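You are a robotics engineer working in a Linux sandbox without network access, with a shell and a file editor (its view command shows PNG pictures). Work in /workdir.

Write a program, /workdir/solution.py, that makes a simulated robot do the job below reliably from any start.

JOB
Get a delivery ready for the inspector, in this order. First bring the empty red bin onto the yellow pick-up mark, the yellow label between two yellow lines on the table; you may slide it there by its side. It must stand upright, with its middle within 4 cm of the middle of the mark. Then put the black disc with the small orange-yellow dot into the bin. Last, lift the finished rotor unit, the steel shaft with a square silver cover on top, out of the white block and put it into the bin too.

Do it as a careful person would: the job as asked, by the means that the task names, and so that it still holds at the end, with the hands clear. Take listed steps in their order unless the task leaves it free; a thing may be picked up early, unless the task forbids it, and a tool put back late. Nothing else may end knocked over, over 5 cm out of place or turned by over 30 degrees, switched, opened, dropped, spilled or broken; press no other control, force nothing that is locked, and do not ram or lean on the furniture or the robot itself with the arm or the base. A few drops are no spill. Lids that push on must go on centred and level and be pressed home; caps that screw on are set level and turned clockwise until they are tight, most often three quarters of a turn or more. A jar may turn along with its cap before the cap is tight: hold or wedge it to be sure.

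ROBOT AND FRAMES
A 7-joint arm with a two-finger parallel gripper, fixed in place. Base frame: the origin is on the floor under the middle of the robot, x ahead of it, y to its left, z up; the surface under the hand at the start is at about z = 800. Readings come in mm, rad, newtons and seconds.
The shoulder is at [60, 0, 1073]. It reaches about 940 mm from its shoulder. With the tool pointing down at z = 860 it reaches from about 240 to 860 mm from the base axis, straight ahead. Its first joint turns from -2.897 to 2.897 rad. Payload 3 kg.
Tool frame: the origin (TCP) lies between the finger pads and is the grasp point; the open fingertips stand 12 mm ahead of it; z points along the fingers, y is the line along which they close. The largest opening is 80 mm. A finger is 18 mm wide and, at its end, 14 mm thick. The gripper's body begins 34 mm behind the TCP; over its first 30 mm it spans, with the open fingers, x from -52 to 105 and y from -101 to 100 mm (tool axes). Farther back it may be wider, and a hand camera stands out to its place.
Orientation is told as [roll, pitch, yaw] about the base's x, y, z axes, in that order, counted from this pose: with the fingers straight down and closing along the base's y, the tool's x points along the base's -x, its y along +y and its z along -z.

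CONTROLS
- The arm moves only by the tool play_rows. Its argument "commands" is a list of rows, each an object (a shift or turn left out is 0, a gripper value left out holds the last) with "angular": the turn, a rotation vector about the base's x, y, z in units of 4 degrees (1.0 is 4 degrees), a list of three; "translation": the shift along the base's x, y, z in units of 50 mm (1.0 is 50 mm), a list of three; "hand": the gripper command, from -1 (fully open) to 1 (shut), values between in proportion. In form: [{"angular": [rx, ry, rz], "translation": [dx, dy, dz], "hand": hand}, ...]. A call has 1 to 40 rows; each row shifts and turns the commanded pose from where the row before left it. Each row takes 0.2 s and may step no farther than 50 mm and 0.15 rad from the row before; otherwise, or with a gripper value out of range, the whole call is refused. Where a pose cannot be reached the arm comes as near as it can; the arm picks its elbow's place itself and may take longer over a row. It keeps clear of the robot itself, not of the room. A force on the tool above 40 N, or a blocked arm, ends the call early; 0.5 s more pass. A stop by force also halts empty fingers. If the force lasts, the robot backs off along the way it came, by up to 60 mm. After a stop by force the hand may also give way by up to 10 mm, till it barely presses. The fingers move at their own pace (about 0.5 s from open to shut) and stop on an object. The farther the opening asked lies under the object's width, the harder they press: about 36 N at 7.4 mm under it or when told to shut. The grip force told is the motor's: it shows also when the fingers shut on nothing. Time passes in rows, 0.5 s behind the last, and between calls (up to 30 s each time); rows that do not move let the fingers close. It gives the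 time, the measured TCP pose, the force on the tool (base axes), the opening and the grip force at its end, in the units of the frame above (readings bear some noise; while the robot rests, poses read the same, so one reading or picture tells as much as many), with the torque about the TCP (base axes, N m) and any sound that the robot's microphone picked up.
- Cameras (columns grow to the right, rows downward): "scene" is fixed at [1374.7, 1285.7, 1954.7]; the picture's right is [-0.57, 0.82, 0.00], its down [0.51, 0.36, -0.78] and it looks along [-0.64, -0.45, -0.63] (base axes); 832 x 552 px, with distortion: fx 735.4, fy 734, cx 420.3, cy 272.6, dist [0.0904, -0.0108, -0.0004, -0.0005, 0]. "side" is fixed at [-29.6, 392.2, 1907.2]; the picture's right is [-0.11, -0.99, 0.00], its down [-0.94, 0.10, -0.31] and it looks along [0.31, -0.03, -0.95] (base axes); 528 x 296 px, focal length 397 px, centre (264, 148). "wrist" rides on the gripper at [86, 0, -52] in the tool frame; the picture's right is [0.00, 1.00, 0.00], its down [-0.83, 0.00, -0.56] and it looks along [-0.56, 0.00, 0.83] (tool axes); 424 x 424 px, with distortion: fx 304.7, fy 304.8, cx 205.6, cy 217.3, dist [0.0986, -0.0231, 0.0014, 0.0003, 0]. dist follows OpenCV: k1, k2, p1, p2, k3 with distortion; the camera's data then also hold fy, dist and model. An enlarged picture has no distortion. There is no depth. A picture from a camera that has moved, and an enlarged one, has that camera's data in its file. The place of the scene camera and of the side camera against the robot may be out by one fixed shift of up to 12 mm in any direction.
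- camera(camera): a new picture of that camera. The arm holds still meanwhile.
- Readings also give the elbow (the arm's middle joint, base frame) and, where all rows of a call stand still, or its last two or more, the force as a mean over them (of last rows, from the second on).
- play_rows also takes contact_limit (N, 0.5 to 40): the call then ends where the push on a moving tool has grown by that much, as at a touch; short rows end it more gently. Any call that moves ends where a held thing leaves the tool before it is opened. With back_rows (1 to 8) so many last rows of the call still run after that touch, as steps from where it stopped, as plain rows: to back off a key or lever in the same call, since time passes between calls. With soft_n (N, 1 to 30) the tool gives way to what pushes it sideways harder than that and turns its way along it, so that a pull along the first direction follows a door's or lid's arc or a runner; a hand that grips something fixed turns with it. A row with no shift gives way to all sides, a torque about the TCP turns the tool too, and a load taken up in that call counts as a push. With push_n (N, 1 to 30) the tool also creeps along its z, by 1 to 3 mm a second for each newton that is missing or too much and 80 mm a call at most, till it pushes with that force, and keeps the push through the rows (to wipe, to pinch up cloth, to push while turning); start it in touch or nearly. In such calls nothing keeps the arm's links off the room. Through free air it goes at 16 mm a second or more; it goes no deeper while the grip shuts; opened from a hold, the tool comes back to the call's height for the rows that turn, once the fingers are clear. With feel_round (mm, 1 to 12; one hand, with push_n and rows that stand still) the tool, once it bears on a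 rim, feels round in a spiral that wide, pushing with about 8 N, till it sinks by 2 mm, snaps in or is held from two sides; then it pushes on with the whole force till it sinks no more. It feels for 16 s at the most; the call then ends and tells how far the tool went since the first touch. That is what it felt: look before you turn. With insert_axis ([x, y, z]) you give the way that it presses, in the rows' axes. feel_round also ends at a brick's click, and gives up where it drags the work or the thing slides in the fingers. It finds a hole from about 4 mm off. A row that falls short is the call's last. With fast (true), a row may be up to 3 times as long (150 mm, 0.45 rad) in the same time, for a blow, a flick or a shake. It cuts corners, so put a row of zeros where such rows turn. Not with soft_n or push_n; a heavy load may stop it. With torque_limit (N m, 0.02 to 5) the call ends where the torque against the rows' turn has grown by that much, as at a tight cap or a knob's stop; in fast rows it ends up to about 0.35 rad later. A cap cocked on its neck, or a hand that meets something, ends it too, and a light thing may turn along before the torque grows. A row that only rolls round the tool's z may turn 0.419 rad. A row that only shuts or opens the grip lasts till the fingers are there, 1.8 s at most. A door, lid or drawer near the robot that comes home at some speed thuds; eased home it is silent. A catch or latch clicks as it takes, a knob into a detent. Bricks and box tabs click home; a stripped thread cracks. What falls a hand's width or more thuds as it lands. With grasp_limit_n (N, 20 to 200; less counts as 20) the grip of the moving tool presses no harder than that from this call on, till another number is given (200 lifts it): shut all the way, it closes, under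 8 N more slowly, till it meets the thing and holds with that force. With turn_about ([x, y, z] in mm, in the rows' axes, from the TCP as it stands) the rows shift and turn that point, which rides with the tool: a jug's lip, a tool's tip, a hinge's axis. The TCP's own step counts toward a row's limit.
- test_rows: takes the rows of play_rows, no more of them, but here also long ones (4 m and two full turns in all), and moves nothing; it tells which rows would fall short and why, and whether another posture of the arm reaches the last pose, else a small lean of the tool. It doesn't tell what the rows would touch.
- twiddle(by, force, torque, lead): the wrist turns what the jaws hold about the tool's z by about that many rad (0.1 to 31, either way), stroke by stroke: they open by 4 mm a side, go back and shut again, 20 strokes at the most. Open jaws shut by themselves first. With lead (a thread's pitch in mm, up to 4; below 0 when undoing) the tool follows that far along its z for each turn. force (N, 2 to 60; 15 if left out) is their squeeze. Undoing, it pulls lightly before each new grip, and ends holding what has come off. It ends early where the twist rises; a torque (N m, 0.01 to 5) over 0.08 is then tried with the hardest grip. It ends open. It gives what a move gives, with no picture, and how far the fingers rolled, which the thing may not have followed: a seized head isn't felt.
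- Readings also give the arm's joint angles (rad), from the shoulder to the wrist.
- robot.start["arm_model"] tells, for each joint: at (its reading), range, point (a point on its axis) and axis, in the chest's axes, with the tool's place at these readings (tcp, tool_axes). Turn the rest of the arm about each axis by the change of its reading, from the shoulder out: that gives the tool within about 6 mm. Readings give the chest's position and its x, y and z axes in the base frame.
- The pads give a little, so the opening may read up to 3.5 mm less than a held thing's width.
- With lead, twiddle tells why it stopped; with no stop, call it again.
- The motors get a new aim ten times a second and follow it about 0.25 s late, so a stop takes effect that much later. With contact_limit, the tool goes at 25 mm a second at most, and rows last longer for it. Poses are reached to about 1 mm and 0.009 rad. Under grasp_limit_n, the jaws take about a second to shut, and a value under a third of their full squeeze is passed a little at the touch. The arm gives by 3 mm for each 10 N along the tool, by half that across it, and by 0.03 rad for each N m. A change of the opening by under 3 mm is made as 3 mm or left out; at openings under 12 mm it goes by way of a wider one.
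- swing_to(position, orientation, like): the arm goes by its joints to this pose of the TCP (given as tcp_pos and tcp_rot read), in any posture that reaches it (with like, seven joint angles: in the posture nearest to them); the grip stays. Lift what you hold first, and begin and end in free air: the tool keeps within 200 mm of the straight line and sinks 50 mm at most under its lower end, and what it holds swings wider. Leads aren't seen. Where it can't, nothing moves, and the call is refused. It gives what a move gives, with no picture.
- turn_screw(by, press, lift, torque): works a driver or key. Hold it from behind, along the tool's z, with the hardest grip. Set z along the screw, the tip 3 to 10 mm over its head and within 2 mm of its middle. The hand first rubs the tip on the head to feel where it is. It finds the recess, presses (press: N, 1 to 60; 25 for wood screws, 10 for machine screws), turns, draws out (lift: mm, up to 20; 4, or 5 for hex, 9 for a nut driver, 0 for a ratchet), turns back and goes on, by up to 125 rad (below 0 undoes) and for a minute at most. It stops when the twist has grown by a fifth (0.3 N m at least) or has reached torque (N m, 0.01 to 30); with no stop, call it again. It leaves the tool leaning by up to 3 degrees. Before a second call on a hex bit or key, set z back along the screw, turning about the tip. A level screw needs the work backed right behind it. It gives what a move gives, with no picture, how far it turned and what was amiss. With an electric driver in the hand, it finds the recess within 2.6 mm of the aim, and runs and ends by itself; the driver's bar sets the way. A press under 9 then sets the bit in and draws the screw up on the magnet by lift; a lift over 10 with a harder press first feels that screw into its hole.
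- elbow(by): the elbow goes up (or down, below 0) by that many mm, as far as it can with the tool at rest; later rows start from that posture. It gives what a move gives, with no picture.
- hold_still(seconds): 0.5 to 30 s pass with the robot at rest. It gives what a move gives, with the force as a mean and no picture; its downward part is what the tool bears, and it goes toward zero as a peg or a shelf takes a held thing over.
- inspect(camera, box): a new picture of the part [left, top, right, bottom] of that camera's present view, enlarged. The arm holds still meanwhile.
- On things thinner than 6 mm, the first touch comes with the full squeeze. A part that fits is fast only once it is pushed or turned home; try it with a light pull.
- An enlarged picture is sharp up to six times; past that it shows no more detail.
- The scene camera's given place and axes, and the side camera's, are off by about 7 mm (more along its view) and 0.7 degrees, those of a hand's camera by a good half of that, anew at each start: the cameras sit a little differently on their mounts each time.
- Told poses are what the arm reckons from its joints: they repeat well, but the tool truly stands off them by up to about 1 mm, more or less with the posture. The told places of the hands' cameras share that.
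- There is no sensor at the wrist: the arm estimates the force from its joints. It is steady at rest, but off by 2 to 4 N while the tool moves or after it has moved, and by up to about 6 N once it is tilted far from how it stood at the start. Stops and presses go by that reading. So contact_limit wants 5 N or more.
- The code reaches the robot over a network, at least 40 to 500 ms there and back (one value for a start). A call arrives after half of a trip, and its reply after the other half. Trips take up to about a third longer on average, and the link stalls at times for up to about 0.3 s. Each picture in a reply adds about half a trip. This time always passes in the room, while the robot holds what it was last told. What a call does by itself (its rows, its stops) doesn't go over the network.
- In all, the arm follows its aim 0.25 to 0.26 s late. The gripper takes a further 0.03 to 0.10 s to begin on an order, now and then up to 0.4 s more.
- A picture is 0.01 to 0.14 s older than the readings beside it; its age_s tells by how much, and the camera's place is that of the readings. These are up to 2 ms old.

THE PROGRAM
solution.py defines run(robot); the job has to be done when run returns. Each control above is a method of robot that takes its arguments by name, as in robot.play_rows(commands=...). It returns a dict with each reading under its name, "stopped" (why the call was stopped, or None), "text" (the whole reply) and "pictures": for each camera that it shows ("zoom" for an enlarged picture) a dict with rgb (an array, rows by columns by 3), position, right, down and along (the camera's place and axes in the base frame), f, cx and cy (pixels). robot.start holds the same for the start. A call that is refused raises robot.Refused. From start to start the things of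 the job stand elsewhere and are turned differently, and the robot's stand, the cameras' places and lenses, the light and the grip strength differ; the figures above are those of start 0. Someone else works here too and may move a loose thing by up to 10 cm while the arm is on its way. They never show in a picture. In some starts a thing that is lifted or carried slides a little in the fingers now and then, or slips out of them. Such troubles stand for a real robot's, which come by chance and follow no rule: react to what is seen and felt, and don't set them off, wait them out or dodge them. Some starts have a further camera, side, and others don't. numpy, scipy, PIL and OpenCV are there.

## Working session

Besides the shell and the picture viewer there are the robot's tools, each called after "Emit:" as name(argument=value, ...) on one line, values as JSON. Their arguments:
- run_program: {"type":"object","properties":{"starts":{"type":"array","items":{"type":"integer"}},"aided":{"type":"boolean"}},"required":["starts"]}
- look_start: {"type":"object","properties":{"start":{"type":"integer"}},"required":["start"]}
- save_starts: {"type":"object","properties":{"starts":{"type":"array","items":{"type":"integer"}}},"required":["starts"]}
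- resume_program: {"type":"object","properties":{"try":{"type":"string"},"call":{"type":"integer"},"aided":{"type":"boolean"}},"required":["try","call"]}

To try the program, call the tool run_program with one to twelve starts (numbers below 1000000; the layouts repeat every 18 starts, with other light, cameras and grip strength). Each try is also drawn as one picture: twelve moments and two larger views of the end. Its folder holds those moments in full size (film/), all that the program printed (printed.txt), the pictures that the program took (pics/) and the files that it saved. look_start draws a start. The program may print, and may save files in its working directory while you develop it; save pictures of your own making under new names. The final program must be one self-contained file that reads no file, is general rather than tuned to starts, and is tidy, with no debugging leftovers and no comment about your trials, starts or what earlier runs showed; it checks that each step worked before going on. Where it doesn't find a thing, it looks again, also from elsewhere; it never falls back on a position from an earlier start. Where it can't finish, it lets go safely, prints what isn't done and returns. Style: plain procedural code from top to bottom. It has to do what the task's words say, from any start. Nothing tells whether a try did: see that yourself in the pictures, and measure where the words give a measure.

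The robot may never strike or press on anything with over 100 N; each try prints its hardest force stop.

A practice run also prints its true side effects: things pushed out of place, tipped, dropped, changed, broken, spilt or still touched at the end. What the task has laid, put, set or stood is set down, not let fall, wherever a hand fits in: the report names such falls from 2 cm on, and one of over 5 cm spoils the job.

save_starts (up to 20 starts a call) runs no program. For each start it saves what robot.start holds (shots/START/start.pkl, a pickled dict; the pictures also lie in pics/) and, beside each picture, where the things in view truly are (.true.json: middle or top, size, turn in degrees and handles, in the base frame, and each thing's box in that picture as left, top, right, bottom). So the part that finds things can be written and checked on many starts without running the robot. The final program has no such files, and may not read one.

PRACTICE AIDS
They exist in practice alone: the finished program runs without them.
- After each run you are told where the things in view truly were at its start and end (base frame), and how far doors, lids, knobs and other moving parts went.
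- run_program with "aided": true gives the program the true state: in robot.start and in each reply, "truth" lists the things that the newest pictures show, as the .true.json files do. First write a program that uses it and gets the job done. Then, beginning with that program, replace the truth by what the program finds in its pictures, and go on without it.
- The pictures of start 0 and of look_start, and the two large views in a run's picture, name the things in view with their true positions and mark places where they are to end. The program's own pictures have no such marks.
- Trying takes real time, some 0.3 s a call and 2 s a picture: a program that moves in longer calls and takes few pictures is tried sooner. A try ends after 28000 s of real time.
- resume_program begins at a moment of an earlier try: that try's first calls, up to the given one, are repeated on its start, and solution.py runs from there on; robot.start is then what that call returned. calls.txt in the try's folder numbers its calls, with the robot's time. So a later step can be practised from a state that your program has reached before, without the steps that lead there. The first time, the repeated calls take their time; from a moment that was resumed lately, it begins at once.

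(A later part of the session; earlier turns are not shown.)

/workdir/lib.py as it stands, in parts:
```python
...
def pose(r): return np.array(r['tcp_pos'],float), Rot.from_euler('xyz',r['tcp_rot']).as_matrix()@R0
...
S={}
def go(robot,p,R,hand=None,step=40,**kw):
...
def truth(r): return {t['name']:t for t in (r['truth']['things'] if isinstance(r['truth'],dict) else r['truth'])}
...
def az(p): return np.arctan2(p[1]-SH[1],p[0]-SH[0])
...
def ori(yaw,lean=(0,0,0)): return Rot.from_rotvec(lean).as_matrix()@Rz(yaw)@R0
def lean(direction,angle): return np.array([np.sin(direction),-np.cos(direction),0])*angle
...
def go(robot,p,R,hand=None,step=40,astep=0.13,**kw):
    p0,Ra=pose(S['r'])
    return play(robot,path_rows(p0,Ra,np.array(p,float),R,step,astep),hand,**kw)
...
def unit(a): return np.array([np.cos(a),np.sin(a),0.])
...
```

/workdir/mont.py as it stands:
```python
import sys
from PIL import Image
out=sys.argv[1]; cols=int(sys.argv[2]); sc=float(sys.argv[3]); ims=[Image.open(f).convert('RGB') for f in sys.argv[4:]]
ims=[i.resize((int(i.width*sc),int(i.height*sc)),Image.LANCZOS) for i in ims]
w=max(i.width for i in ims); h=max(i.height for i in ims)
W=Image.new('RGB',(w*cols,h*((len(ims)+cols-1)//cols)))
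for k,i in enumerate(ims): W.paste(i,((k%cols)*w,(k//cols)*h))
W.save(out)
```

Emit:
run_program(starts=[0], aided=true)

```text
start 0: the program ran to its end; ended at 69 s after 32 calls; force stops 1, the hardest at 40 N; side effects: none; picture: runs/009_start0/film.png
truly, at the start (base frame, mm): red bin middle [327.0, 630.0, 850.0], turned -42.0 degrees; yellow pick-up mark top [546.0, 603.0, 800.0], turned -45.0 degrees; test disc middle [211.0, 284.0, 806.0], turned 129.0 degrees; pressed rotor unit middle [110.0, 635.0, 886.0], turned -45.0 degrees; arbor press ram middle [643.0, 361.0, 1123.0], slid to 0.0 (shut 0.0, open 39.0); arbor press lever middle [680.0, 333.0, 1228.0], turned to -0.0 degrees (shut 0.0, open 90.0); bench scale middle [427.0, 224.0, 809.0], turned -45.0 degrees; back cover of the pressed unit middle [110.0, 635.0, 949.0], turned to 0.0 degrees (shut 0.0, open 360.0); bench scale tare button middle [405.0, 124.0, 819.0], slid to -0.0 (shut 0.0, open 2.0)
truly, at the end (base frame, mm): red bin middle [410.0, 539.0, 850.0], turned -35.0 degrees; yellow pick-up mark top [546.0, 603.0, 800.0], turned -45.0 degrees; test disc middle [211.0, 284.0, 806.0], turned 129.0 degrees; pressed rotor unit middle [409.0, 541.0, 831.0], turned 53.0 degrees; back cover of the pressed unit middle [366.0, 498.0, 846.0], turned to 1.3 degrees (shut 0.0, open 360.0); white unit stand middle [110.0, 635.0, 834.0], turned -45.0 degrees; bench scale middle [427.0, 224.0, 809.0], turned -45.0 degrees; arbor press ram middle [643.0, 361.0, 1123.0], slid to 0.0 (shut 0.0, open 39.0); red emergency stop middle [155.0, 785.0, 858.0], slid to 0.0 (shut 0.0, open 8.0); press power switch middle [89.0, 796.0, 844.0], turned to 90.0 degrees (shut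 0.0, open 90.0); arbor press lever middle [680.0, 333.0, 1228.0], turned to -0.0 degrees (shut 0.0, open 90.0)
truly, parts that move: arbor press ram slides from 0 (shut) to 39 (open) mm: 0 at the start, 0 to 0 on the way, 0 at the end; arbor press lever turns from 0 (shut) to 90 (open) degrees: -0 at the start, -0 to -0 on the way, -0 at the end; back cover of the pressed unit turns from 0 (shut) to 360 (open) degrees: 0 at the start, 0 to 1.3 on the way, 1.3 at the end; bench scale tare button slides from 0 (shut) to 2 (open) mm: -0 at the start, -0 to -0 on the way, -0 at the end; red emergency stop slides from 0 (shut) to 8 (open) mm: 0 at the start, 0 to 0 on the way, 0 at the end; press power switch turns from 0 (shut) to 90 (open) degrees: 90 at the start, 90 to 90 on the way, 90 at the end; counter reset button slides from 0 (shut) to 4 (open) mm: -0 at the start, -0 to -0 on the way, -0 at the end; press button slides from 0 (shut) to 4 (open) mm: -0 at the start, -0 to -0 on the way, -0 at the end
, -0.019, 1.072, 0.586] [87.8, 105.1, 1381.0]
28.1 go [ 176  569 1007] err [0.7 0.2 0.4] F [0.3, 0.7, 0.9] T [0.1, 0.21, 0.29] gap 50.2  
   q [0.99, 0.284, 0.052, 2.262, 1.773, 1.415, -0.997] [148.0, 142.0, 1352.9]
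29.7 go [169 576 947] err [-1.1 -0.2  3.2] F [0.4, -0.2, 0.4] T [0.17, 0.19, 0.14] gap 50.2 stopped in row 2: the force on the tool passed its limit at  
   q [0.99, 0.428, 0.073, 2.22, 1.796, 1.422, -1.096] [168.1, 175.0, 1327.1]
33.5 go [133 612 947] err [ 0.4  0.3 -0.2] F [-0.5, 0.6, -1.2] T [0.32, 0.25, 0.05] gap 50.2  
   q [1.038, 0.471, 0.126, 2.157, 1.866, 1.351, -1.096] [161.0, 192.0, 1316.9]
t 36.9 grip 1 [134.2, 611.5, 946.4] F [-0.5, -0.1, -1.9] gap 24.1 36.0 None
40.2 go [ 133  612 1032] err [-0.4  0.6  1.6] F [0.2, 0.9, -11.2] T [-0.19, -0.22, -0.02] gap 24.1  
   q [1.023, 0.276, 0.152, 2.201, 1.854, 1.307, -0.949] [134.9, 147.0, 1355.1]
[0.2, 1.0, -11.2] [-0.19, -0.22, 0.0]
    TRUE pressed roto [110.0, 635.0, 973.0] -45.0 1 [893.0, 1054.0]
    TRUE back cover o [109.0, 636.0, 1036.0] 0.2
48.6 go [ 197  548 1007] err [ 0.6 -0.2  0.9] F [0.1, 0.2, -11.7] T [0.05, 0.43, 0.12] gap 23.8  
   q [1.218, 0.112, 0.105, 2.101, 0.005, 0.916, 0.532] [92.0, 112.9, 1377.8]
    TRUE pressed roto [239.0, 506.0, 974.0] -81.0 89 [943.0, 1006.0]
    TRUE back cover o [195.0, 550.0, 975.0] 0.3
[0.2, 0.3, -12.5] [0.27, 0.37, -0.08]
56.2 go [ 366  499 1000] err [-1.2 -0.2 -0.6] F [0.5, -0.1, -11.4] T [-0.51, 0.37, 0.02] gap 23.8  
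   q [1.002, 0.182, 0.021, 2.028, -0.005, 0.934, -1.325] [132.9, 117.0, 1368.9]
    TRUE pressed roto [407.0, 541.0, 967.0] 1.0 90 [936.0, 997.0]
    TRUE back cover o [362.0, 496.0, 967.0] 0.4
    TRUE red bin [410.0, 539.0, 850.0] -35.0 0 [800.0, 900.0]
59.3 go [366 499 900] err [ 0.7 -1.   0. ] F [-0.2, -0.2, -11.5] T [-0.21, 0.35, 0.07] gap 24.1  
61.4 go [366 499 868] err [ 0.1 -0.4 12.7] F [0.0, 0.6, -11.8] T [-0.31, 0.35, 0.13] gap 24.1 stopped in row 1: the force on the tool changed by as much a 
    TRUE pressed roto [407.0, 541.0, 844.0] 44.0 89 [812.0, 875.0]
    TRUE back cover o [363.0, 496.0, 845.0] 0.5
    TRUE red bin [410.0, 539.0, 850.0] -35.0 0 [800.0, 900.0]
t 64.2 grip -0.125 [365.8, 498.4, 879.4] F [-0.6, 0.3, 0.2] gap 45.2 0.0 None
67.8 go [366 499 980] err [ 0.2 -0.1 -0.4] F [0.7, -0.4, -0.6] T [0.05, 0.14, -0.03] gap 45.2  
    TRUE pressed roto [409.0, 541.0, 831.0] 53.0 77 [784.0, 879.0]
    TRUE back cover o [366.0, 498.0, 846.0] 1.3
    TRUE red bin [410.0, 539.0, 850.0] -35.0 0 [800.0, 900.0]
```

```bash
cd /workdir; head -5 runs/009_start0/printed.txt | cut -c1-200; python3 -c "
from PIL import Image
im=Image.open('runs/009_start0/film.png'); im.crop((0,0,1280,600)).save('v/a.png')"; ls runs/009_start0/film
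```

```text
t 10.2 grip 1 [249.4, 543.7, 879.8] F [-0.2, 0.1, -0.4] gap 0.0 28.2 None
t 18.3 grip 0.0 [456.7, 513.9, 880.3] F [-0.8, 0.2, 0.0] gap 39.9 0.0 None
24.5 go [ 183  562 1067] err [-0.5  0.7  0.3] F [1.1, 0.7, 0.2] T [-0.08, 0.27, -0.22] gap 50.2  
   q [1.159, 0.084, 0.202, 1.977, -0.019, 1.072, 0.586] [87.8, 105.1, 1381.0]
28.1 go [ 176  569 1007] err [0.7 0.2 0.4] F [0.3, 0.7, 0.9] T [0.1, 0.21, 0.29] gap 50.2  
00_0s.png
01_6s.png
02_12s.png
03_18s.png
04_25s.png
05_30s.png
06_42s.png
07_49s.png
08_56s.png
09_61s.png
10_68s.png
11_69s.png
```

View /workdir/v/a.png

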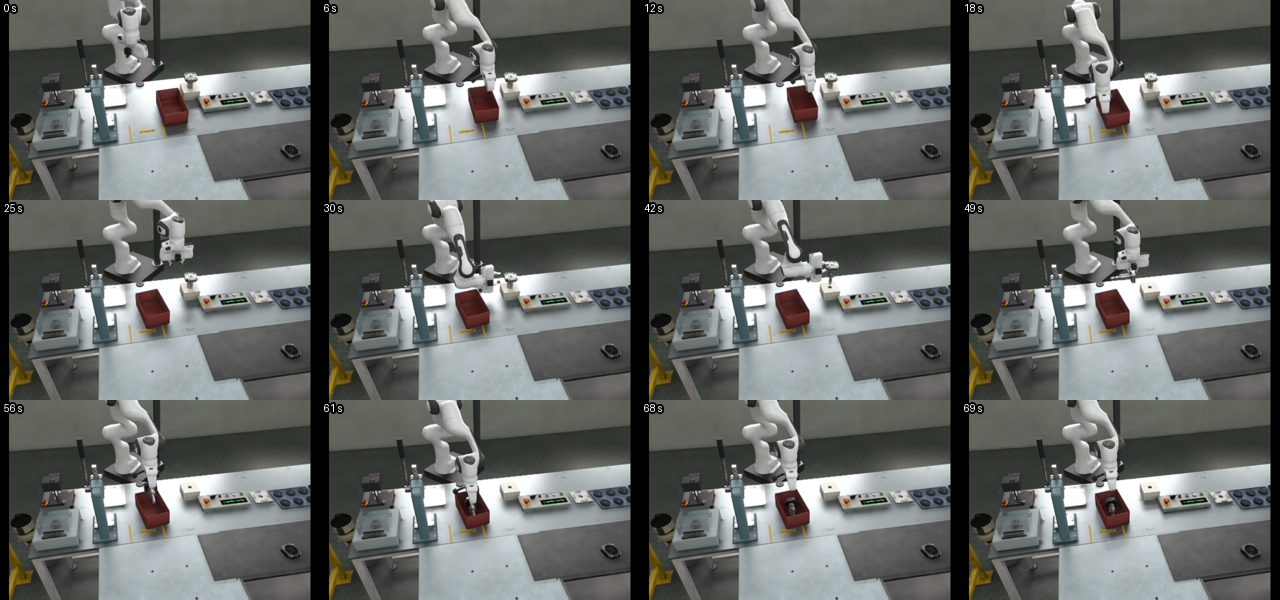

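```bash
cd /workdir; cp body.py body_unitD.py
cat >> lib.py <<'E'
CAM=np.array([86,0,-52.]); CT=np.arcsin(0.5617)
def view_pose(cam,yaw,off,out_lean=0):
    """camera at cam; its axis stands off the nadir by off toward the fingers"""
    R=Rot.from_rotvec(lean(az(cam),out_lean)).as_matrix()@ori(yaw,lean(yaw,off-CT))
    return np.array(cam)-R@CAM,R
def polar(a,r,z): return np.array([60+r*np.cos(a),r*np.sin(a),z])
E
cat > body.py <<'E'
import json
def run(robot):
    S['r']=robot.start; S['v']=0
    T=truth(robot.start); log=[]
    def shot(tag):
        r=robot.camera(camera='wrist'); T.update(truth(r))
        c=r['pictures']['wrist']
        np.savez_compressed(f'{tag}.npz',meta=json.dumps(dict(truth=T,tcp=S['r']['tcp_pos'],rot=S['r']['tcp_rot'],q=S['r']['joint angles'],reach='out of reach' in S['r']['text'])),**{k:v for k,v in c.items()})
    b=np.array(T['red bin']['centre']); a=az(b)
    p,R=pose(S['r'])
    go(robot,*view_pose(polar(a,380,1300),a,np.radians(30)),hand=-1); shot('A')
    go(robot,*view_pose(polar(a+0.55,560,1320),a+0.55+np.pi/2,0,0.1)); shot('B')
    go(robot,*view_pose(polar(a,590,1320),a+np.pi,0)); shot('C')
    out=np.radians(T['yellow pick-up mark']['yaw'])+np.pi/2
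    d=np.array(T['test disc']['centre'])
    go(robot,[d[0],d[1],1040],ori(out+np.pi/2)); shot('D')
    u=np.array(T['pressed rotor unit']['centre'])
    p=u-unit(out+np.pi/2)*50; p[2]=1090
    go(robot,p,ori(out)); shot('U')
E
cat lib.py body.py > solution.py
```

```text
(no output)
```

Emit:
run_program(starts=[13], aided=true)

```text
start 13: the program ran to its end; ended at 22 s after 10 calls; force stops 0; side effects: none; picture: runs/010_start13/film.png
truly, at the start (base frame, mm): red bin middle [794.0, 172.0, 850.0], turned 2.0 degrees; yellow pick-up mark top [812.0, 40.0, 800.0], turned -90.0 degrees; test disc middle [379.0, 540.0, 806.0], turned -109.0 degrees; pressed rotor unit middle [527.0, 442.0, 886.0], turned -90.0 degrees; arbor press ram middle [710.0, -200.0, 1123.0], slid to 0.0 (shut 0.0, open 39.0); bench scale tare button middle [374.0, -128.0, 819.0], slid to -0.0 (shut 0.0, open 2.0); bench scale middle [460.0, -73.0, 809.0], turned -90.0 degrees; arbor press lever middle [716.0, -245.0, 1228.0], turned to -0.0 degrees (shut 0.0, open 90.0)
truly, at the end (base frame, mm): red bin middle [794.0, 172.0, 850.0], turned 2.0 degrees; yellow pick-up mark top [812.0, 40.0, 800.0], turned -90.0 degrees; test disc middle [379.0, 540.0, 806.0], turned -109.0 degrees; pressed rotor unit middle [527.0, 442.0, 886.0], turned -90.0 degrees; back cover of the pressed unit middle [527.0, 442.0, 949.0], turned to 0.0 degrees (shut 0.0, open 360.0); white unit stand middle [527.0, 442.0, 834.0], turned -90.0 degrees; red emergency stop middle [665.0, 445.0, 858.0], slid to 0.0 (shut 0.0, open 8.0); press power switch middle [626.0, 500.0, 844.0], turned to 90.0 degrees (shut 0.0, open 90.0); counter reset button middle [622.0, 550.0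, 839.0], slid to -0.0 (shut 0.0, open 4.0); press button middle [622.0, 600.0, 839.0], slid to -0.0 (shut 0.0, open 4.0); back button middle [622.0, 650.0, 839.0], slid to -0.0 (shut 0.0, open 4.0); index button middle [622.0, 700.0, 839.0], slid to -0.0 (shut 0.0, open 4.0)
truly, parts that move: arbor press ram slides from 0 (shut) to 39 (open) mm: 0 at the start, 0 to 0 on the way, 0 at the end; bench scale tare button slides from 0 (shut) to 2 (open) mm: -0 at the start, -0 to -0 on the way, -0 at the end; arbor press lever turns from 0 (shut) to 90 (open) degrees: -0 at the start, -0 to -0 on the way, -0 at the end; back cover of the pressed unit turns from 0 (shut) to 360 (open) degrees: 0 at the start, 0 to 0 on the way, 0 at the end; press power switch turns from 0 (shut) to 90 (open) degrees: 90 at the start, 90 to 90 on the way, 90 at the end; red emergency stop slides from 0 (shut) to 8 (open) mm: 0 at the start, 0 to 0 on the way, 0 at the end; counter reset button slides from 0 (shut) to 4 (open) mm: -0 at the start, -0 to -0 on the way, -0 at the end; press button slides from 0 (shut) to 4 (open) mm: -0 at the start, -0 to -0 on the way, -0 at the end
```

```bash
cd /workdir; d=$(ls -d runs/* | tail -1); ls $d; python3 mont.py v/a.png 3 1 $(ls $d/pics/*wrist.png | tail -5)
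```

```text
A.npz
B.npz
C.npz
D.npz
U.npz
calls.txt
film
film.png
pics
printed.txt
solution.py
```

View /workdir/v/a.png

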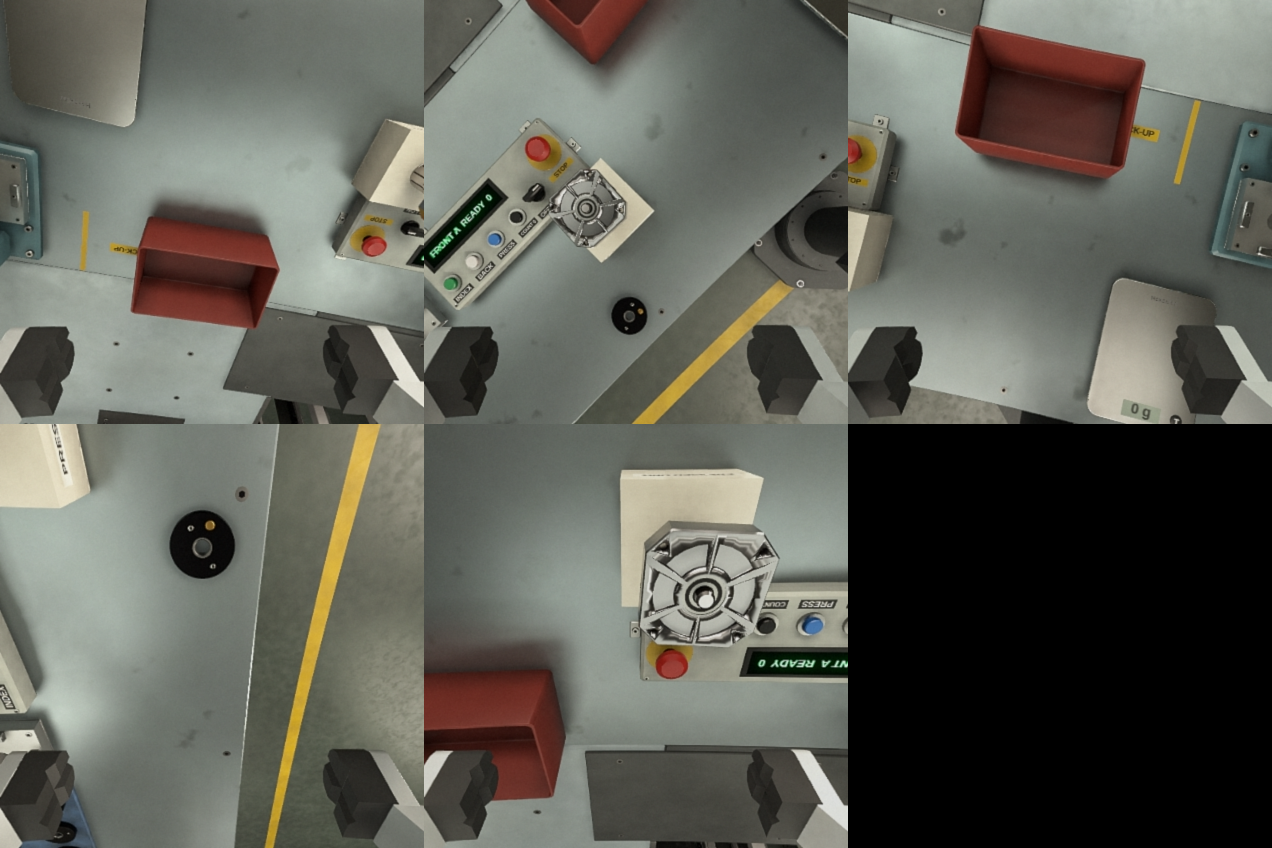

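```bash
cd /workdir; cp body.py body_collect.py
```

```text
(no output)
```

Emit:
run_program(starts=[1,2,5,6,10,12,16,17], aided=true)

```text
start 1: the program ran to its end; ended at 22 s after 10 calls; force stops 0; side effects: none; picture: runs/011_start1/film.png
truly, at the start (base frame, mm): red bin middle [676.0, 140.0, 850.0], turned -6.0 degrees; yellow pick-up mark top [812.0, -10.0, 800.0], turned -90.0 degrees; test disc middle [422.0, 553.0, 806.0], turned 146.0 degrees; pressed rotor unit middle [527.0, 424.0, 886.0], turned -90.0 degrees; back cover of the pressed unit middle [527.0, 424.0, 949.0], turned to 0.0 degrees (shut 0.0, open 360.0); bench scale middle [460.0, -91.0, 809.0], turned -90.0 degrees; bench scale tare button middle [374.0, -146.0, 819.0], slid to -0.0 (shut 0.0, open 2.0); white unit stand middle [527.0, 424.0, 834.0], turned -90.0 degrees
truly, at the end (base frame, mm): red bin middle [676.0, 140.0, 850.0], turned -6.0 degrees; yellow pick-up mark top [812.0, -10.0, 800.0], turned -90.0 degrees; test disc middle [422.0, 553.0, 806.0], turned 146.0 degrees; pressed rotor unit middle [527.0, 424.0, 886.0], turned -90.0 degrees; back cover of the pressed unit middle [527.0, 424.0, 949.0], turned to 0.0 degrees (shut 0.0, open 360.0); white unit stand middle [527.0, 424.0, 834.0], turned -90.0 degrees; red emergency stop middle [665.0, 395.0, 858.0], slid to 0.0 (shut 0.0, open 8.0); press power switch middle [626.0, 450.0, 844.0], turned to 90.0 degrees (shut 0.0, open 90.0); counter reset button middle [622.0, 500.0, 839.0], slid to -0.0 (shut 0.0, open 4.0); press button middle [622.0, 550.0, 839.0], slid to -0.0 (shut 0.0, open 4.0); back button middle [622.0, 600.0, 839.0], slid to -0.0 (shut 0.0, open 4.0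); index button middle [622.0, 650.0, 839.0], slid to -0.0 (shut 0.0, open 4.0)
truly, parts that move: back cover of the pressed unit turns from 0 (shut) to 360 (open) degrees: 0 at the start, 0 to 0 on the way, 0 at the end; bench scale tare button slides from 0 (shut) to 2 (open) mm: -0 at the start, -0 to -0 on the way, -0 at the end; arbor press ram slides from 0 (shut) to 39 (open) mm: 0 at the start, 0 to 0 on the way, 0 at the end; arbor press lever turns from 0 (shut) to 90 (open) degrees: -0 at the start, -0 to -0 on the way, -0 at the end; press power switch turns from 0 (shut) to 90 (open) degrees: 90 at the start, 90 to 90 on the way, 90 at the end; red emergency stop slides from 0 (shut) to 8 (open) mm: 0 at the start, 0 to 0 on the way, 0 at the end; counter reset button slides from 0 (shut) to 4 (open) mm: -0 at the start, -0 to -0 on the way, -0 at the end; press button slides from 0 (shut) to 4 (open) mm: -0 at the start, -0 to -0 on the way, -0 at the end

start 2: the program ran to its end; ended at 19 s after 10 calls; force stops 0; side effects: none; picture: runs/011_start2/film.png
truly, at the start (base frame, mm): red bin middle [306.0, 552.0, 850.0], turned -120.0 degrees; yellow pick-up mark top [616.0, 603.0, 800.0], turned -45.0 degrees; test disc middle [25.0, 611.0, 806.0], turned 136.0 degrees; pressed rotor unit middle [143.0, 673.0, 886.0], turned -45.0 degrees; back cover of the pressed unit middle [143.0, 673.0, 949.0], turned to 0.0 degrees (shut 0.0, open 360.0); white unit stand middle [143.0, 673.0, 834.0], turned -45.0 degrees; press power switch middle [159.0, 796.0, 844.0], turned to 90.0 degrees (shut 0.0, open 90.0)
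truly, at the end (base frame, mm): red bin middle [306.0, 552.0, 850.0], turned -120.0 degrees; yellow pick-up mark top [616.0, 603.0, 800.0], turned -45.0 degrees; test disc middle [25.0, 611.0, 806.0], turned 136.0 degrees; pressed rotor unit middle [143.0, 673.0, 886.0], turned -45.0 degrees; back cover of the pressed unit middle [143.0, 673.0, 949.0], turned to 0.0 degrees (shut 0.0, open 360.0); white unit stand middle [143.0, 673.0, 834.0], turned -45.0 degrees; red emergency stop middle [226.0, 785.0, 858.0], slid to 0.0 (shut 0.0, open 8.0); press power switch middle [159.0, 796.0, 844.0], turned to 90.0 degrees (shut 0.0, open 90.0); counter reset button middle [121.0, 829.0, 839.0], slid to -0.0 (shut 0.0, open 4.0); press button middle [86.0, 864.0, 839.0], slid to -0.0 (shut 0.0, open 4.0); back button middle [51.0, 899.0, 839.0], slid to -0.0 (shut 0.0, open 4.0); index button middle [15.0, 935.0, 839.0], slid to -0.0 (shut 0.0, open 4.0)
truly, parts that move: back cover of the pressed unit turns from 0 (shut) to 360 (open) degrees: 0 at the start, 0 to 0 on the way, 0 at the end; press power switch turns from 0 (shut) to 90 (open) degrees: 90 at the start, 90 to 90 on the way, 90 at the end; counter reset button slides from 0 (shut) to 4 (open) mm: -0 at the start, -0 to -0 on the way, -0 at the end; red emergency stop slides from 0 (shut) to 8 (open) mm: 0 at the start, 0 to 0 on the way, 0 at the end; press button slides from 0 (shut) to 4 (open) mm: -0 at the start, -0 to -0 on the way, -0 at the end; back button slides from 0 (shut) to 4 (open) mm: -0 at the start, -0 to -0 on the way, -0 at the end; index button slides from 0 (shut) to 4 (open) mm: -0 at the start, -0 to -0 on the way, -0 at the end

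start 5: the program ran to its end; ended at 21 s after 10 calls; force stops 0; side effects: none; picture: runs/011_start5/film.png
truly, at the start (base frame, mm): red bin middle [475.0, 412.0, 850.0], turned 11.0 degrees; yellow pick-up mark top [617.0, 602.0, 800.0], turned -45.0 degrees; test disc middle [187.0, 491.0, 806.0], turned 134.0 degrees; pressed rotor unit middle [268.0, 548.0, 886.0], turned -45.0 degrees; bench scale tare button middle [563.0, 37.0, 819.0], slid to -0.0 (shut 0.0, open 2.0); bench scale middle [585.0, 136.0, 809.0], turned -45.0 degrees; arbor press ram middle [714.0, 361.0, 1123.0], slid to 0.0 (shut 0.0, open 39.0); gauge measure button middle [646.0, -16.0, 842.0], slid to -0.0 (shut 0.0, open 4.0); arbor press lever middle [751.0, 333.0, 1228.0], turned to -0.0 degrees (shut 0.0, open 90.0); gauge probe middle [738.0, -31.0, 955.0], slid to -0.0 (shut 0.0, open 60.0)
truly, at the end (base frame, mm): red bin middle [475.0, 412.0, 850.0], turned 11.0 degrees; yellow pick-up mark top [617.0, 602.0, 800.0], turned -45.0 degrees; test disc middle [187.0, 491.0, 806.0], turned 134.0 degrees; pressed rotor unit middle [268.0, 548.0, 886.0], turned -45.0 degrees; back cover of the pressed unit middle [268.0, 548.0, 949.0], turned to 0.0 degrees (shut 0.0, open 360.0); white unit stand middle [268.0, 548.0, 834.0], turned -45.0 degrees; red emergency stop middle [226.0, 785.0, 858.0], slid to 0.0 (shut 0.0, open 8.0); press power switch middle [160.0, 796.0, 844.0], turned to 90.0 degrees (shut 0.0, open 90.0); arbor press ram middle [714.0, 361.0, 1123.0], slid to 0.0 (shut 0.0, open 39.0); counter reset button middle [122.0, 829.0, 839.0], slid to -0.0 (shut 0.0, open 4.0)
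truly, parts that move: bench scale tare button slides from 0 (shut) to 2 (open) mm: -0 at the start, -0 to -0 on the way, -0 at the end; arbor press ram slides from 0 (shut) to 39 (open) mm: 0 at the start, 0 to 0 on the way, 0 at the end; gauge measure button slides from 0 (shut) to 4 (open) mm: -0 at the start, -0 to -0 on the way, -0 at the end; arbor press lever turns from 0 (shut) to 90 (open) degrees: -0 at the start, -0 to -0 on the way, -0 at the end; gauge probe slides from 0 (shut) to 60 (open) mm: -0 at the start, -0 to -0 on the way, -0 at the end; back cover of the pressed unit turns from 0 (shut) to 360 (open) degrees: 0 at the start, 0 to 0 on the way, 0 at the end; red emergency stop slides from 0 (shut) to 8 (open) mm: 0 at the start, 0 to 0 on the way, 0 at the end; press power switch turns from 0 (shut) to 90 (open) degrees: 90 at the start, 90 to 90 on the way, 90 at the end

start 6: the program ran to its end; ended at 23 s after 10 calls; force stops 0; side effects: none; picture: runs/011_start6/film.png
truly, at the start (base frame, mm): red bin middle [469.0, 557.0, 850.0], turned -145.0 degrees; yellow pick-up mark top [581.0, 638.0, 800.0], turned -45.0 degrees; test disc middle [56.0, 590.0, 806.0], turned -107.0 degrees; pressed rotor unit middle [217.0, 599.0, 886.0], turned -45.0 degrees; back cover of the pressed unit middle [217.0, 599.0, 949.0], turned to 0.0 degrees (shut 0.0, open 360.0); white unit stand middle [217.0, 599.0, 834.0], turned -45.0 degrees
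truly, at the end (base frame, mm): red bin middle [469.0, 557.0, 850.0], turned -145.0 degrees; yellow pick-up mark top [581.0, 638.0, 800.0], turned -45.0 degrees; test disc middle [56.0, 590.0, 806.0], turned -107.0 degrees; pressed rotor unit middle [217.0, 599.0, 886.0], turned -45.0 degrees; back cover of the pressed unit middle [217.0, 599.0, 949.0], turned to 0.0 degrees (shut 0.0, open 360.0); white unit stand middle [217.0, 599.0, 834.0], turned -45.0 degrees; red emergency stop middle [191.0, 820.0, 858.0], slid to 0.0 (shut 0.0, open 8.0); press power switch middle [124.0, 832.0, 844.0], turned to 90.0 degrees (shut 0.0, open 90.0); counter reset button middle [86.0, 864.0, 839.0], slid to -0.0 (shut 0.0, open 4.0)
truly, parts that move: back cover of the pressed unit turns from 0 (shut) to 360 (open) degrees: 0 at the start, 0 to 0 on the way, 0 at the end; arbor press ram slides from 0 (shut) to 39 (open) mm: 0 at the start, 0 to 0 on the way, 0 at the end; arbor press lever turns from 0 (shut) to 90 (open) degrees: -0 at the start, -0 to -0 on the way, -0 at the end; press power switch turns from 0 (shut) to 90 (open) degrees: 90 at the start, 90 to 90 on the way, 90 at the end; red emergency stop slides from 0 (shut) to 8 (open) mm: 0 at the start, 0 to 0 on the way, 0 at the end; counter reset button slides from 0 (shut) to 4 (open) mm: -0 at the start, -0 to -0 on the way, -0 at the end; press button slides from 0 (shut) to 4 (open) mm: -0 at the start, -0 to -0 on the way, -0 at the end; back button slides from 0 (shut) to 4 (open) mm: -0 at the start, -0 to -0 on the way, -0 at the end

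start 10: the program ran to its end; ended at 21 s after 10 calls; force stops 0; side effects: none; picture: runs/011_start10/film.png
truly, at the start (base frame, mm): red bin middle [272.0, 471.0, 850.0], turned -28.0 degrees; yellow pick-up mark top [581.0, 638.0, 800.0], turned -45.0 degrees; test disc middle [205.0, 631.0, 806.0], turned -60.0 degrees; pressed rotor unit middle [117.0, 699.0, 886.0], turned -45.0 degrees; back cover of the pressed unit middle [117.0, 699.0, 949.0], turned to 0.0 degrees (shut 0.0, open 360.0); white unit stand middle [117.0, 699.0, 834.0], turned -45.0 degrees
truly, at the end (base frame, mm): red bin middle [272.0, 471.0, 850.0], turned -28.0 degrees; yellow pick-up mark top [581.0, 638.0, 800.0], turned -45.0 degrees; test disc middle [205.0, 631.0, 806.0], turned -60.0 degrees; pressed rotor unit middle [117.0, 699.0, 886.0], turned -45.0 degrees; back cover of the pressed unit middle [117.0, 699.0, 949.0], turned to 0.0 degrees (shut 0.0, open 360.0); white unit stand middle [117.0, 699.0, 834.0], turned -45.0 degrees; red emergency stop middle [191.0, 820.0, 858.0], slid to 0.0 (shut 0.0, open 8.0); press power switch middle [124.0, 832.0, 844.0], turned to 90.0 degrees (shut 0.0, open 90.0); counter reset button middle [86.0, 864.0, 839.0], slid to -0.0 (shut 0.0, open 4.0); press button middle [51.0, 899.0, 839.0], slid to -0.0 (shut 0.0, open 4.0); back button middle [16.0, 935.0, 839.0], slid to -0.0 (shut 0.0, open 4.0); index button middle [-20.0, 970.0, 839.0], slid to -0.0 (shut 0.0, open 4.0)
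truly, parts that move: back cover of the pressed unit turns from 0 (shut) to 360 (open) degrees: 0 at the start, 0 to 0 on the way, 0 at the end; arbor press ram slides from 0 (shut) to 39 (open) mm: 0 at the start, 0 to 0 on the way, 0 at the end; arbor press lever turns from 0 (shut) to 90 (open) degrees: -0 at the start, -0 to -0 on the way, -0 at the end; red emergency stop slides from 0 (shut) to 8 (open) mm: 0 at the start, 0 to 0 on the way, 0 at the end; press power switch turns from 0 (shut) to 90 (open) degrees: 90 at the start, 90 to 90 on the way, 90 at the end; counter reset button slides from 0 (shut) to 4 (open) mm: -0 at the start, -0 to -0 on the way, -0 at the end; press button slides from 0 (shut) to 4 (open) mm: -0 at the start, -0 to -0 on the way, -0 at the end; back button slides from 0 (shut) to 4 (open) mm: -0 at the start, -0 to -0 on the way, -0 at the end

start 12: the program ran to its end; ended at 19 s after 10 calls; force stops 0; side effects: none; picture: runs/011_start12/film.png
truly, at the start (base frame, mm): red bin middle [467.0, 560.0, 850.0], turned 51.0 degrees; yellow pick-up mark top [581.0, 567.0, 800.0], turned -45.0 degrees; test disc middle [-13.0, 518.0, 806.0], turned -49.0 degrees; pressed rotor unit middle [128.0, 617.0, 886.0], turned -45.0 degrees; arbor press ram middle [679.0, 326.0, 1123.0], slid to 0.0 (shut 0.0, open 39.0); arbor press lever middle [715.0, 298.0, 1228.0], turned to -0.0 degrees (shut 0.0, open 90.0); back cover of the pressed unit middle [128.0, 617.0, 949.0], turned to 0.0 degrees (shut 0.0, open 360.0); bench scale middle [445.0, 206.0, 809.0], turned -45.0 degrees; bench scale tare button middle [423.0, 106.0, 819.0], slid to -0.0 (shut 0.0, open 2.0)
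truly, at the end (base frame, mm): red bin middle [467.0, 560.0, 850.0], turned 51.0 degrees; yellow pick-up mark top [581.0, 567.0, 800.0], turned -45.0 degrees; test disc middle [-13.0, 518.0, 806.0], turned -49.0 degrees; pressed rotor unit middle [128.0, 617.0, 886.0], turned -45.0 degrees; back cover of the pressed unit middle [128.0, 617.0, 949.0], turned to 0.0 degrees (shut 0.0, open 360.0); white unit stand middle [128.0, 617.0, 834.0], turned -45.0 degrees; red emergency stop middle [191.0, 750.0, 858.0], slid to 0.0 (shut 0.0, open 8.0); press power switch middle [124.0, 761.0, 844.0], turned to 90.0 degrees (shut 0.0, open 90.0); counter reset button middle [86.0, 793.0, 839.0], slid to -0.0 (shut 0.0, open 4.0); press button middle [51.0, 829.0, 839.0], slid to -0.0 (shut 0.0, open 4.0); back button middle [15.0, 864.0, 839.0], slid to -0.0 (shut 0.0, open 4.0); index button middle [-20.0, 899.0, 839.0], slid to -0.0 (shut 0.0, open 4.0)
truly, parts that move: arbor press ram slides from 0 (shut) to 39 (open) mm: 0 at the start, 0 to 0 on the way, 0 at the end; arbor press lever turns from 0 (shut) to 90 (open) degrees: -0 at the start, -0 to -0 on the way, -0 at the end; back cover of the pressed unit turns from 0 (shut) to 360 (open) degrees: 0 at the start, 0 to 0 on the way, 0 at the end; bench scale tare button slides from 0 (shut) to 2 (open) mm: -0 at the start, -0 to -0 on the way, -0 at the end; red emergency stop slides from 0 (shut) to 8 (open) mm: 0 at the start, 0 to 0 on the way, 0 at the end; press power switch turns from 0 (shut) to 90 (open) degrees: 90 at the start, 90 to 90 on the way, 90 at the end; counter reset button slides from 0 (shut) to 4 (open) mm: -0 at the start, -0 to -0 on the way, -0 at the end; press button slides from 0 (shut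) to 4 (open) mm: -0 at the start, -0 to -0 on the way, -0 at the end

start 16: the program ran to its end; ended at 20 s after 10 calls; force stops 0; side effects: none; picture: runs/011_start16/film.png
truly, at the start (base frame, mm): red bin middle [496.0, 614.0, 850.0], turned 125.0 degrees; yellow pick-up mark top [581.0, 638.0, 800.0], turned -45.0 degrees; test disc middle [166.0, 530.0, 806.0], turned -63.0 degrees; pressed rotor unit middle [138.0, 678.0, 886.0], turned -45.0 degrees; back cover of the pressed unit middle [138.0, 678.0, 949.0], turned to 0.0 degrees (shut 0.0, open 360.0); white unit stand middle [138.0, 678.0, 834.0], turned -45.0 degrees
truly, at the end (base frame, mm): red bin middle [496.0, 614.0, 850.0], turned 125.0 degrees; yellow pick-up mark top [581.0, 638.0, 800.0], turned -45.0 degrees; test disc middle [166.0, 530.0, 806.0], turned -63.0 degrees; pressed rotor unit middle [138.0, 678.0, 886.0], turned -45.0 degrees; back cover of the pressed unit middle [138.0, 678.0, 949.0], turned to 0.0 degrees (shut 0.0, open 360.0); white unit stand middle [138.0, 678.0, 834.0], turned -45.0 degrees; red emergency stop middle [191.0, 820.0, 858.0], slid to 0.0 (shut 0.0, open 8.0); press power switch middle [124.0, 832.0, 844.0], turned to 90.0 degrees (shut 0.0, open 90.0); counter reset button middle [86.0, 864.0, 839.0], slid to -0.0 (shut 0.0, open 4.0); press button middle [51.0, 899.0, 839.0], slid to -0.0 (shut 0.0, open 4.0); back button middle [16.0, 935.0, 839.0], slid to -0.0 (shut 0.0, open 4.0)
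truly, parts that move: back cover of the pressed unit turns from 0 (shut) to 360 (open) degrees: 0 at the start, 0 to 0 on the way, 0 at the end; arbor press ram slides from 0 (shut) to 39 (open) mm: 0 at the start, 0 to 0 on the way, 0 at the end; arbor press lever turns from 0 (shut) to 90 (open) degrees: -0 at the start, -0 to -0 on the way, -0 at the end; red emergency stop slides from 0 (shut) to 8 (open) mm: 0 at the start, 0 to 0 on the way, 0 at the end; press power switch turns from 0 (shut) to 90 (open) degrees: 90 at the start, 90 to 90 on the way, 90 at the end; counter reset button slides from 0 (shut) to 4 (open) mm: -0 at the start, -0 to -0 on the way, -0 at the end; press button slides from 0 (shut) to 4 (open) mm: -0 at the start, -0 to -0 on the way, -0 at the end; back button slides from 0 (shut) to 4 (open) mm: -0 at the start, -0 to -0 on the way, -0 at the end

start 17: the program ran to its end; ended at 22 s after 10 calls; force stops 0; side effects: none; picture: runs/011_start17/film.png
truly, at the start (base frame, mm): red bin middle [465.0, 515.0, 850.0], turned 138.0 degrees; yellow pick-up mark top [511.0, 638.0, 800.0], turned -45.0 degrees; test disc middle [233.0, 585.0, 806.0], turned 26.0 degrees; pressed rotor unit middle [154.0, 670.0, 886.0], turned -45.0 degrees; arbor press ram middle [608.0, 396.0, 1123.0], slid to 0.0 (shut 0.0, open 39.0); arbor press lever middle [644.0, 368.0, 1228.0], turned to -0.0 degrees (shut 0.0, open 90.0); back cover of the pressed unit middle [154.0, 670.0, 949.0], turned to 0.0 degrees (shut 0.0, open 360.0); bench scale middle [471.0, 259.0, 809.0], turned -45.0 degrees; bench scale tare button middle [449.0, 159.0, 819.0], slid to -0.0 (shut 0.0, open 2.0); white unit stand middle [154.0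, 670.0, 834.0], turned -45.0 degrees
truly, at the end (base frame, mm): red bin middle [465.0, 515.0, 850.0], turned 138.0 degrees; yellow pick-up mark top [511.0, 638.0, 800.0], turned -45.0 degrees; test disc middle [233.0, 585.0, 806.0], turned 26.0 degrees; pressed rotor unit middle [154.0, 670.0, 886.0], turned -45.0 degrees; back cover of the pressed unit middle [154.0, 670.0, 949.0], turned to 0.0 degrees (shut 0.0, open 360.0); white unit stand middle [154.0, 670.0, 834.0], turned -45.0 degrees; red emergency stop middle [120.0, 820.0, 858.0], slid to 0.0 (shut 0.0, open 8.0); press power switch middle [54.0, 832.0, 844.0], turned to 90.0 degrees (shut 0.0, open 90.0); counter reset button middle [16.0, 864.0, 839.0], slid to -0.0 (shut 0.0, open 4.0); press button middle [-20.0, 899.0, 839.0], slid to -0.0 (shut 0.0, open 4.0)
truly, parts that move: arbor press ram slides from 0 (shut) to 39 (open) mm: 0 at the start, 0 to 0 on the way, 0 at the end; arbor press lever turns from 0 (shut) to 90 (open) degrees: -0 at the start, -0 to -0 on the way, -0 at the end; back cover of the pressed unit turns from 0 (shut) to 360 (open) degrees: 0 at the start, 0 to 0 on the way, 0 at the end; bench scale tare button slides from 0 (shut) to 2 (open) mm: -0 at the start, -0 to -0 on the way, -0 at the end; red emergency stop slides from 0 (shut) to 8 (open) mm: 0 at the start, 0 to 0 on the way, 0 at the end; press power switch turns from 0 (shut) to 90 (open) degrees: 90 at the start, 90 to 90 on the way, 90 at the end; counter reset button slides from 0 (shut) to 4 (open) mm: -0 at the start, -0 to -0 on the way, -0 at the end; press button slides from 0 (shut) to 4 (open) mm: -0 at the start, -0 to -0 on the way, -0 at the end
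```

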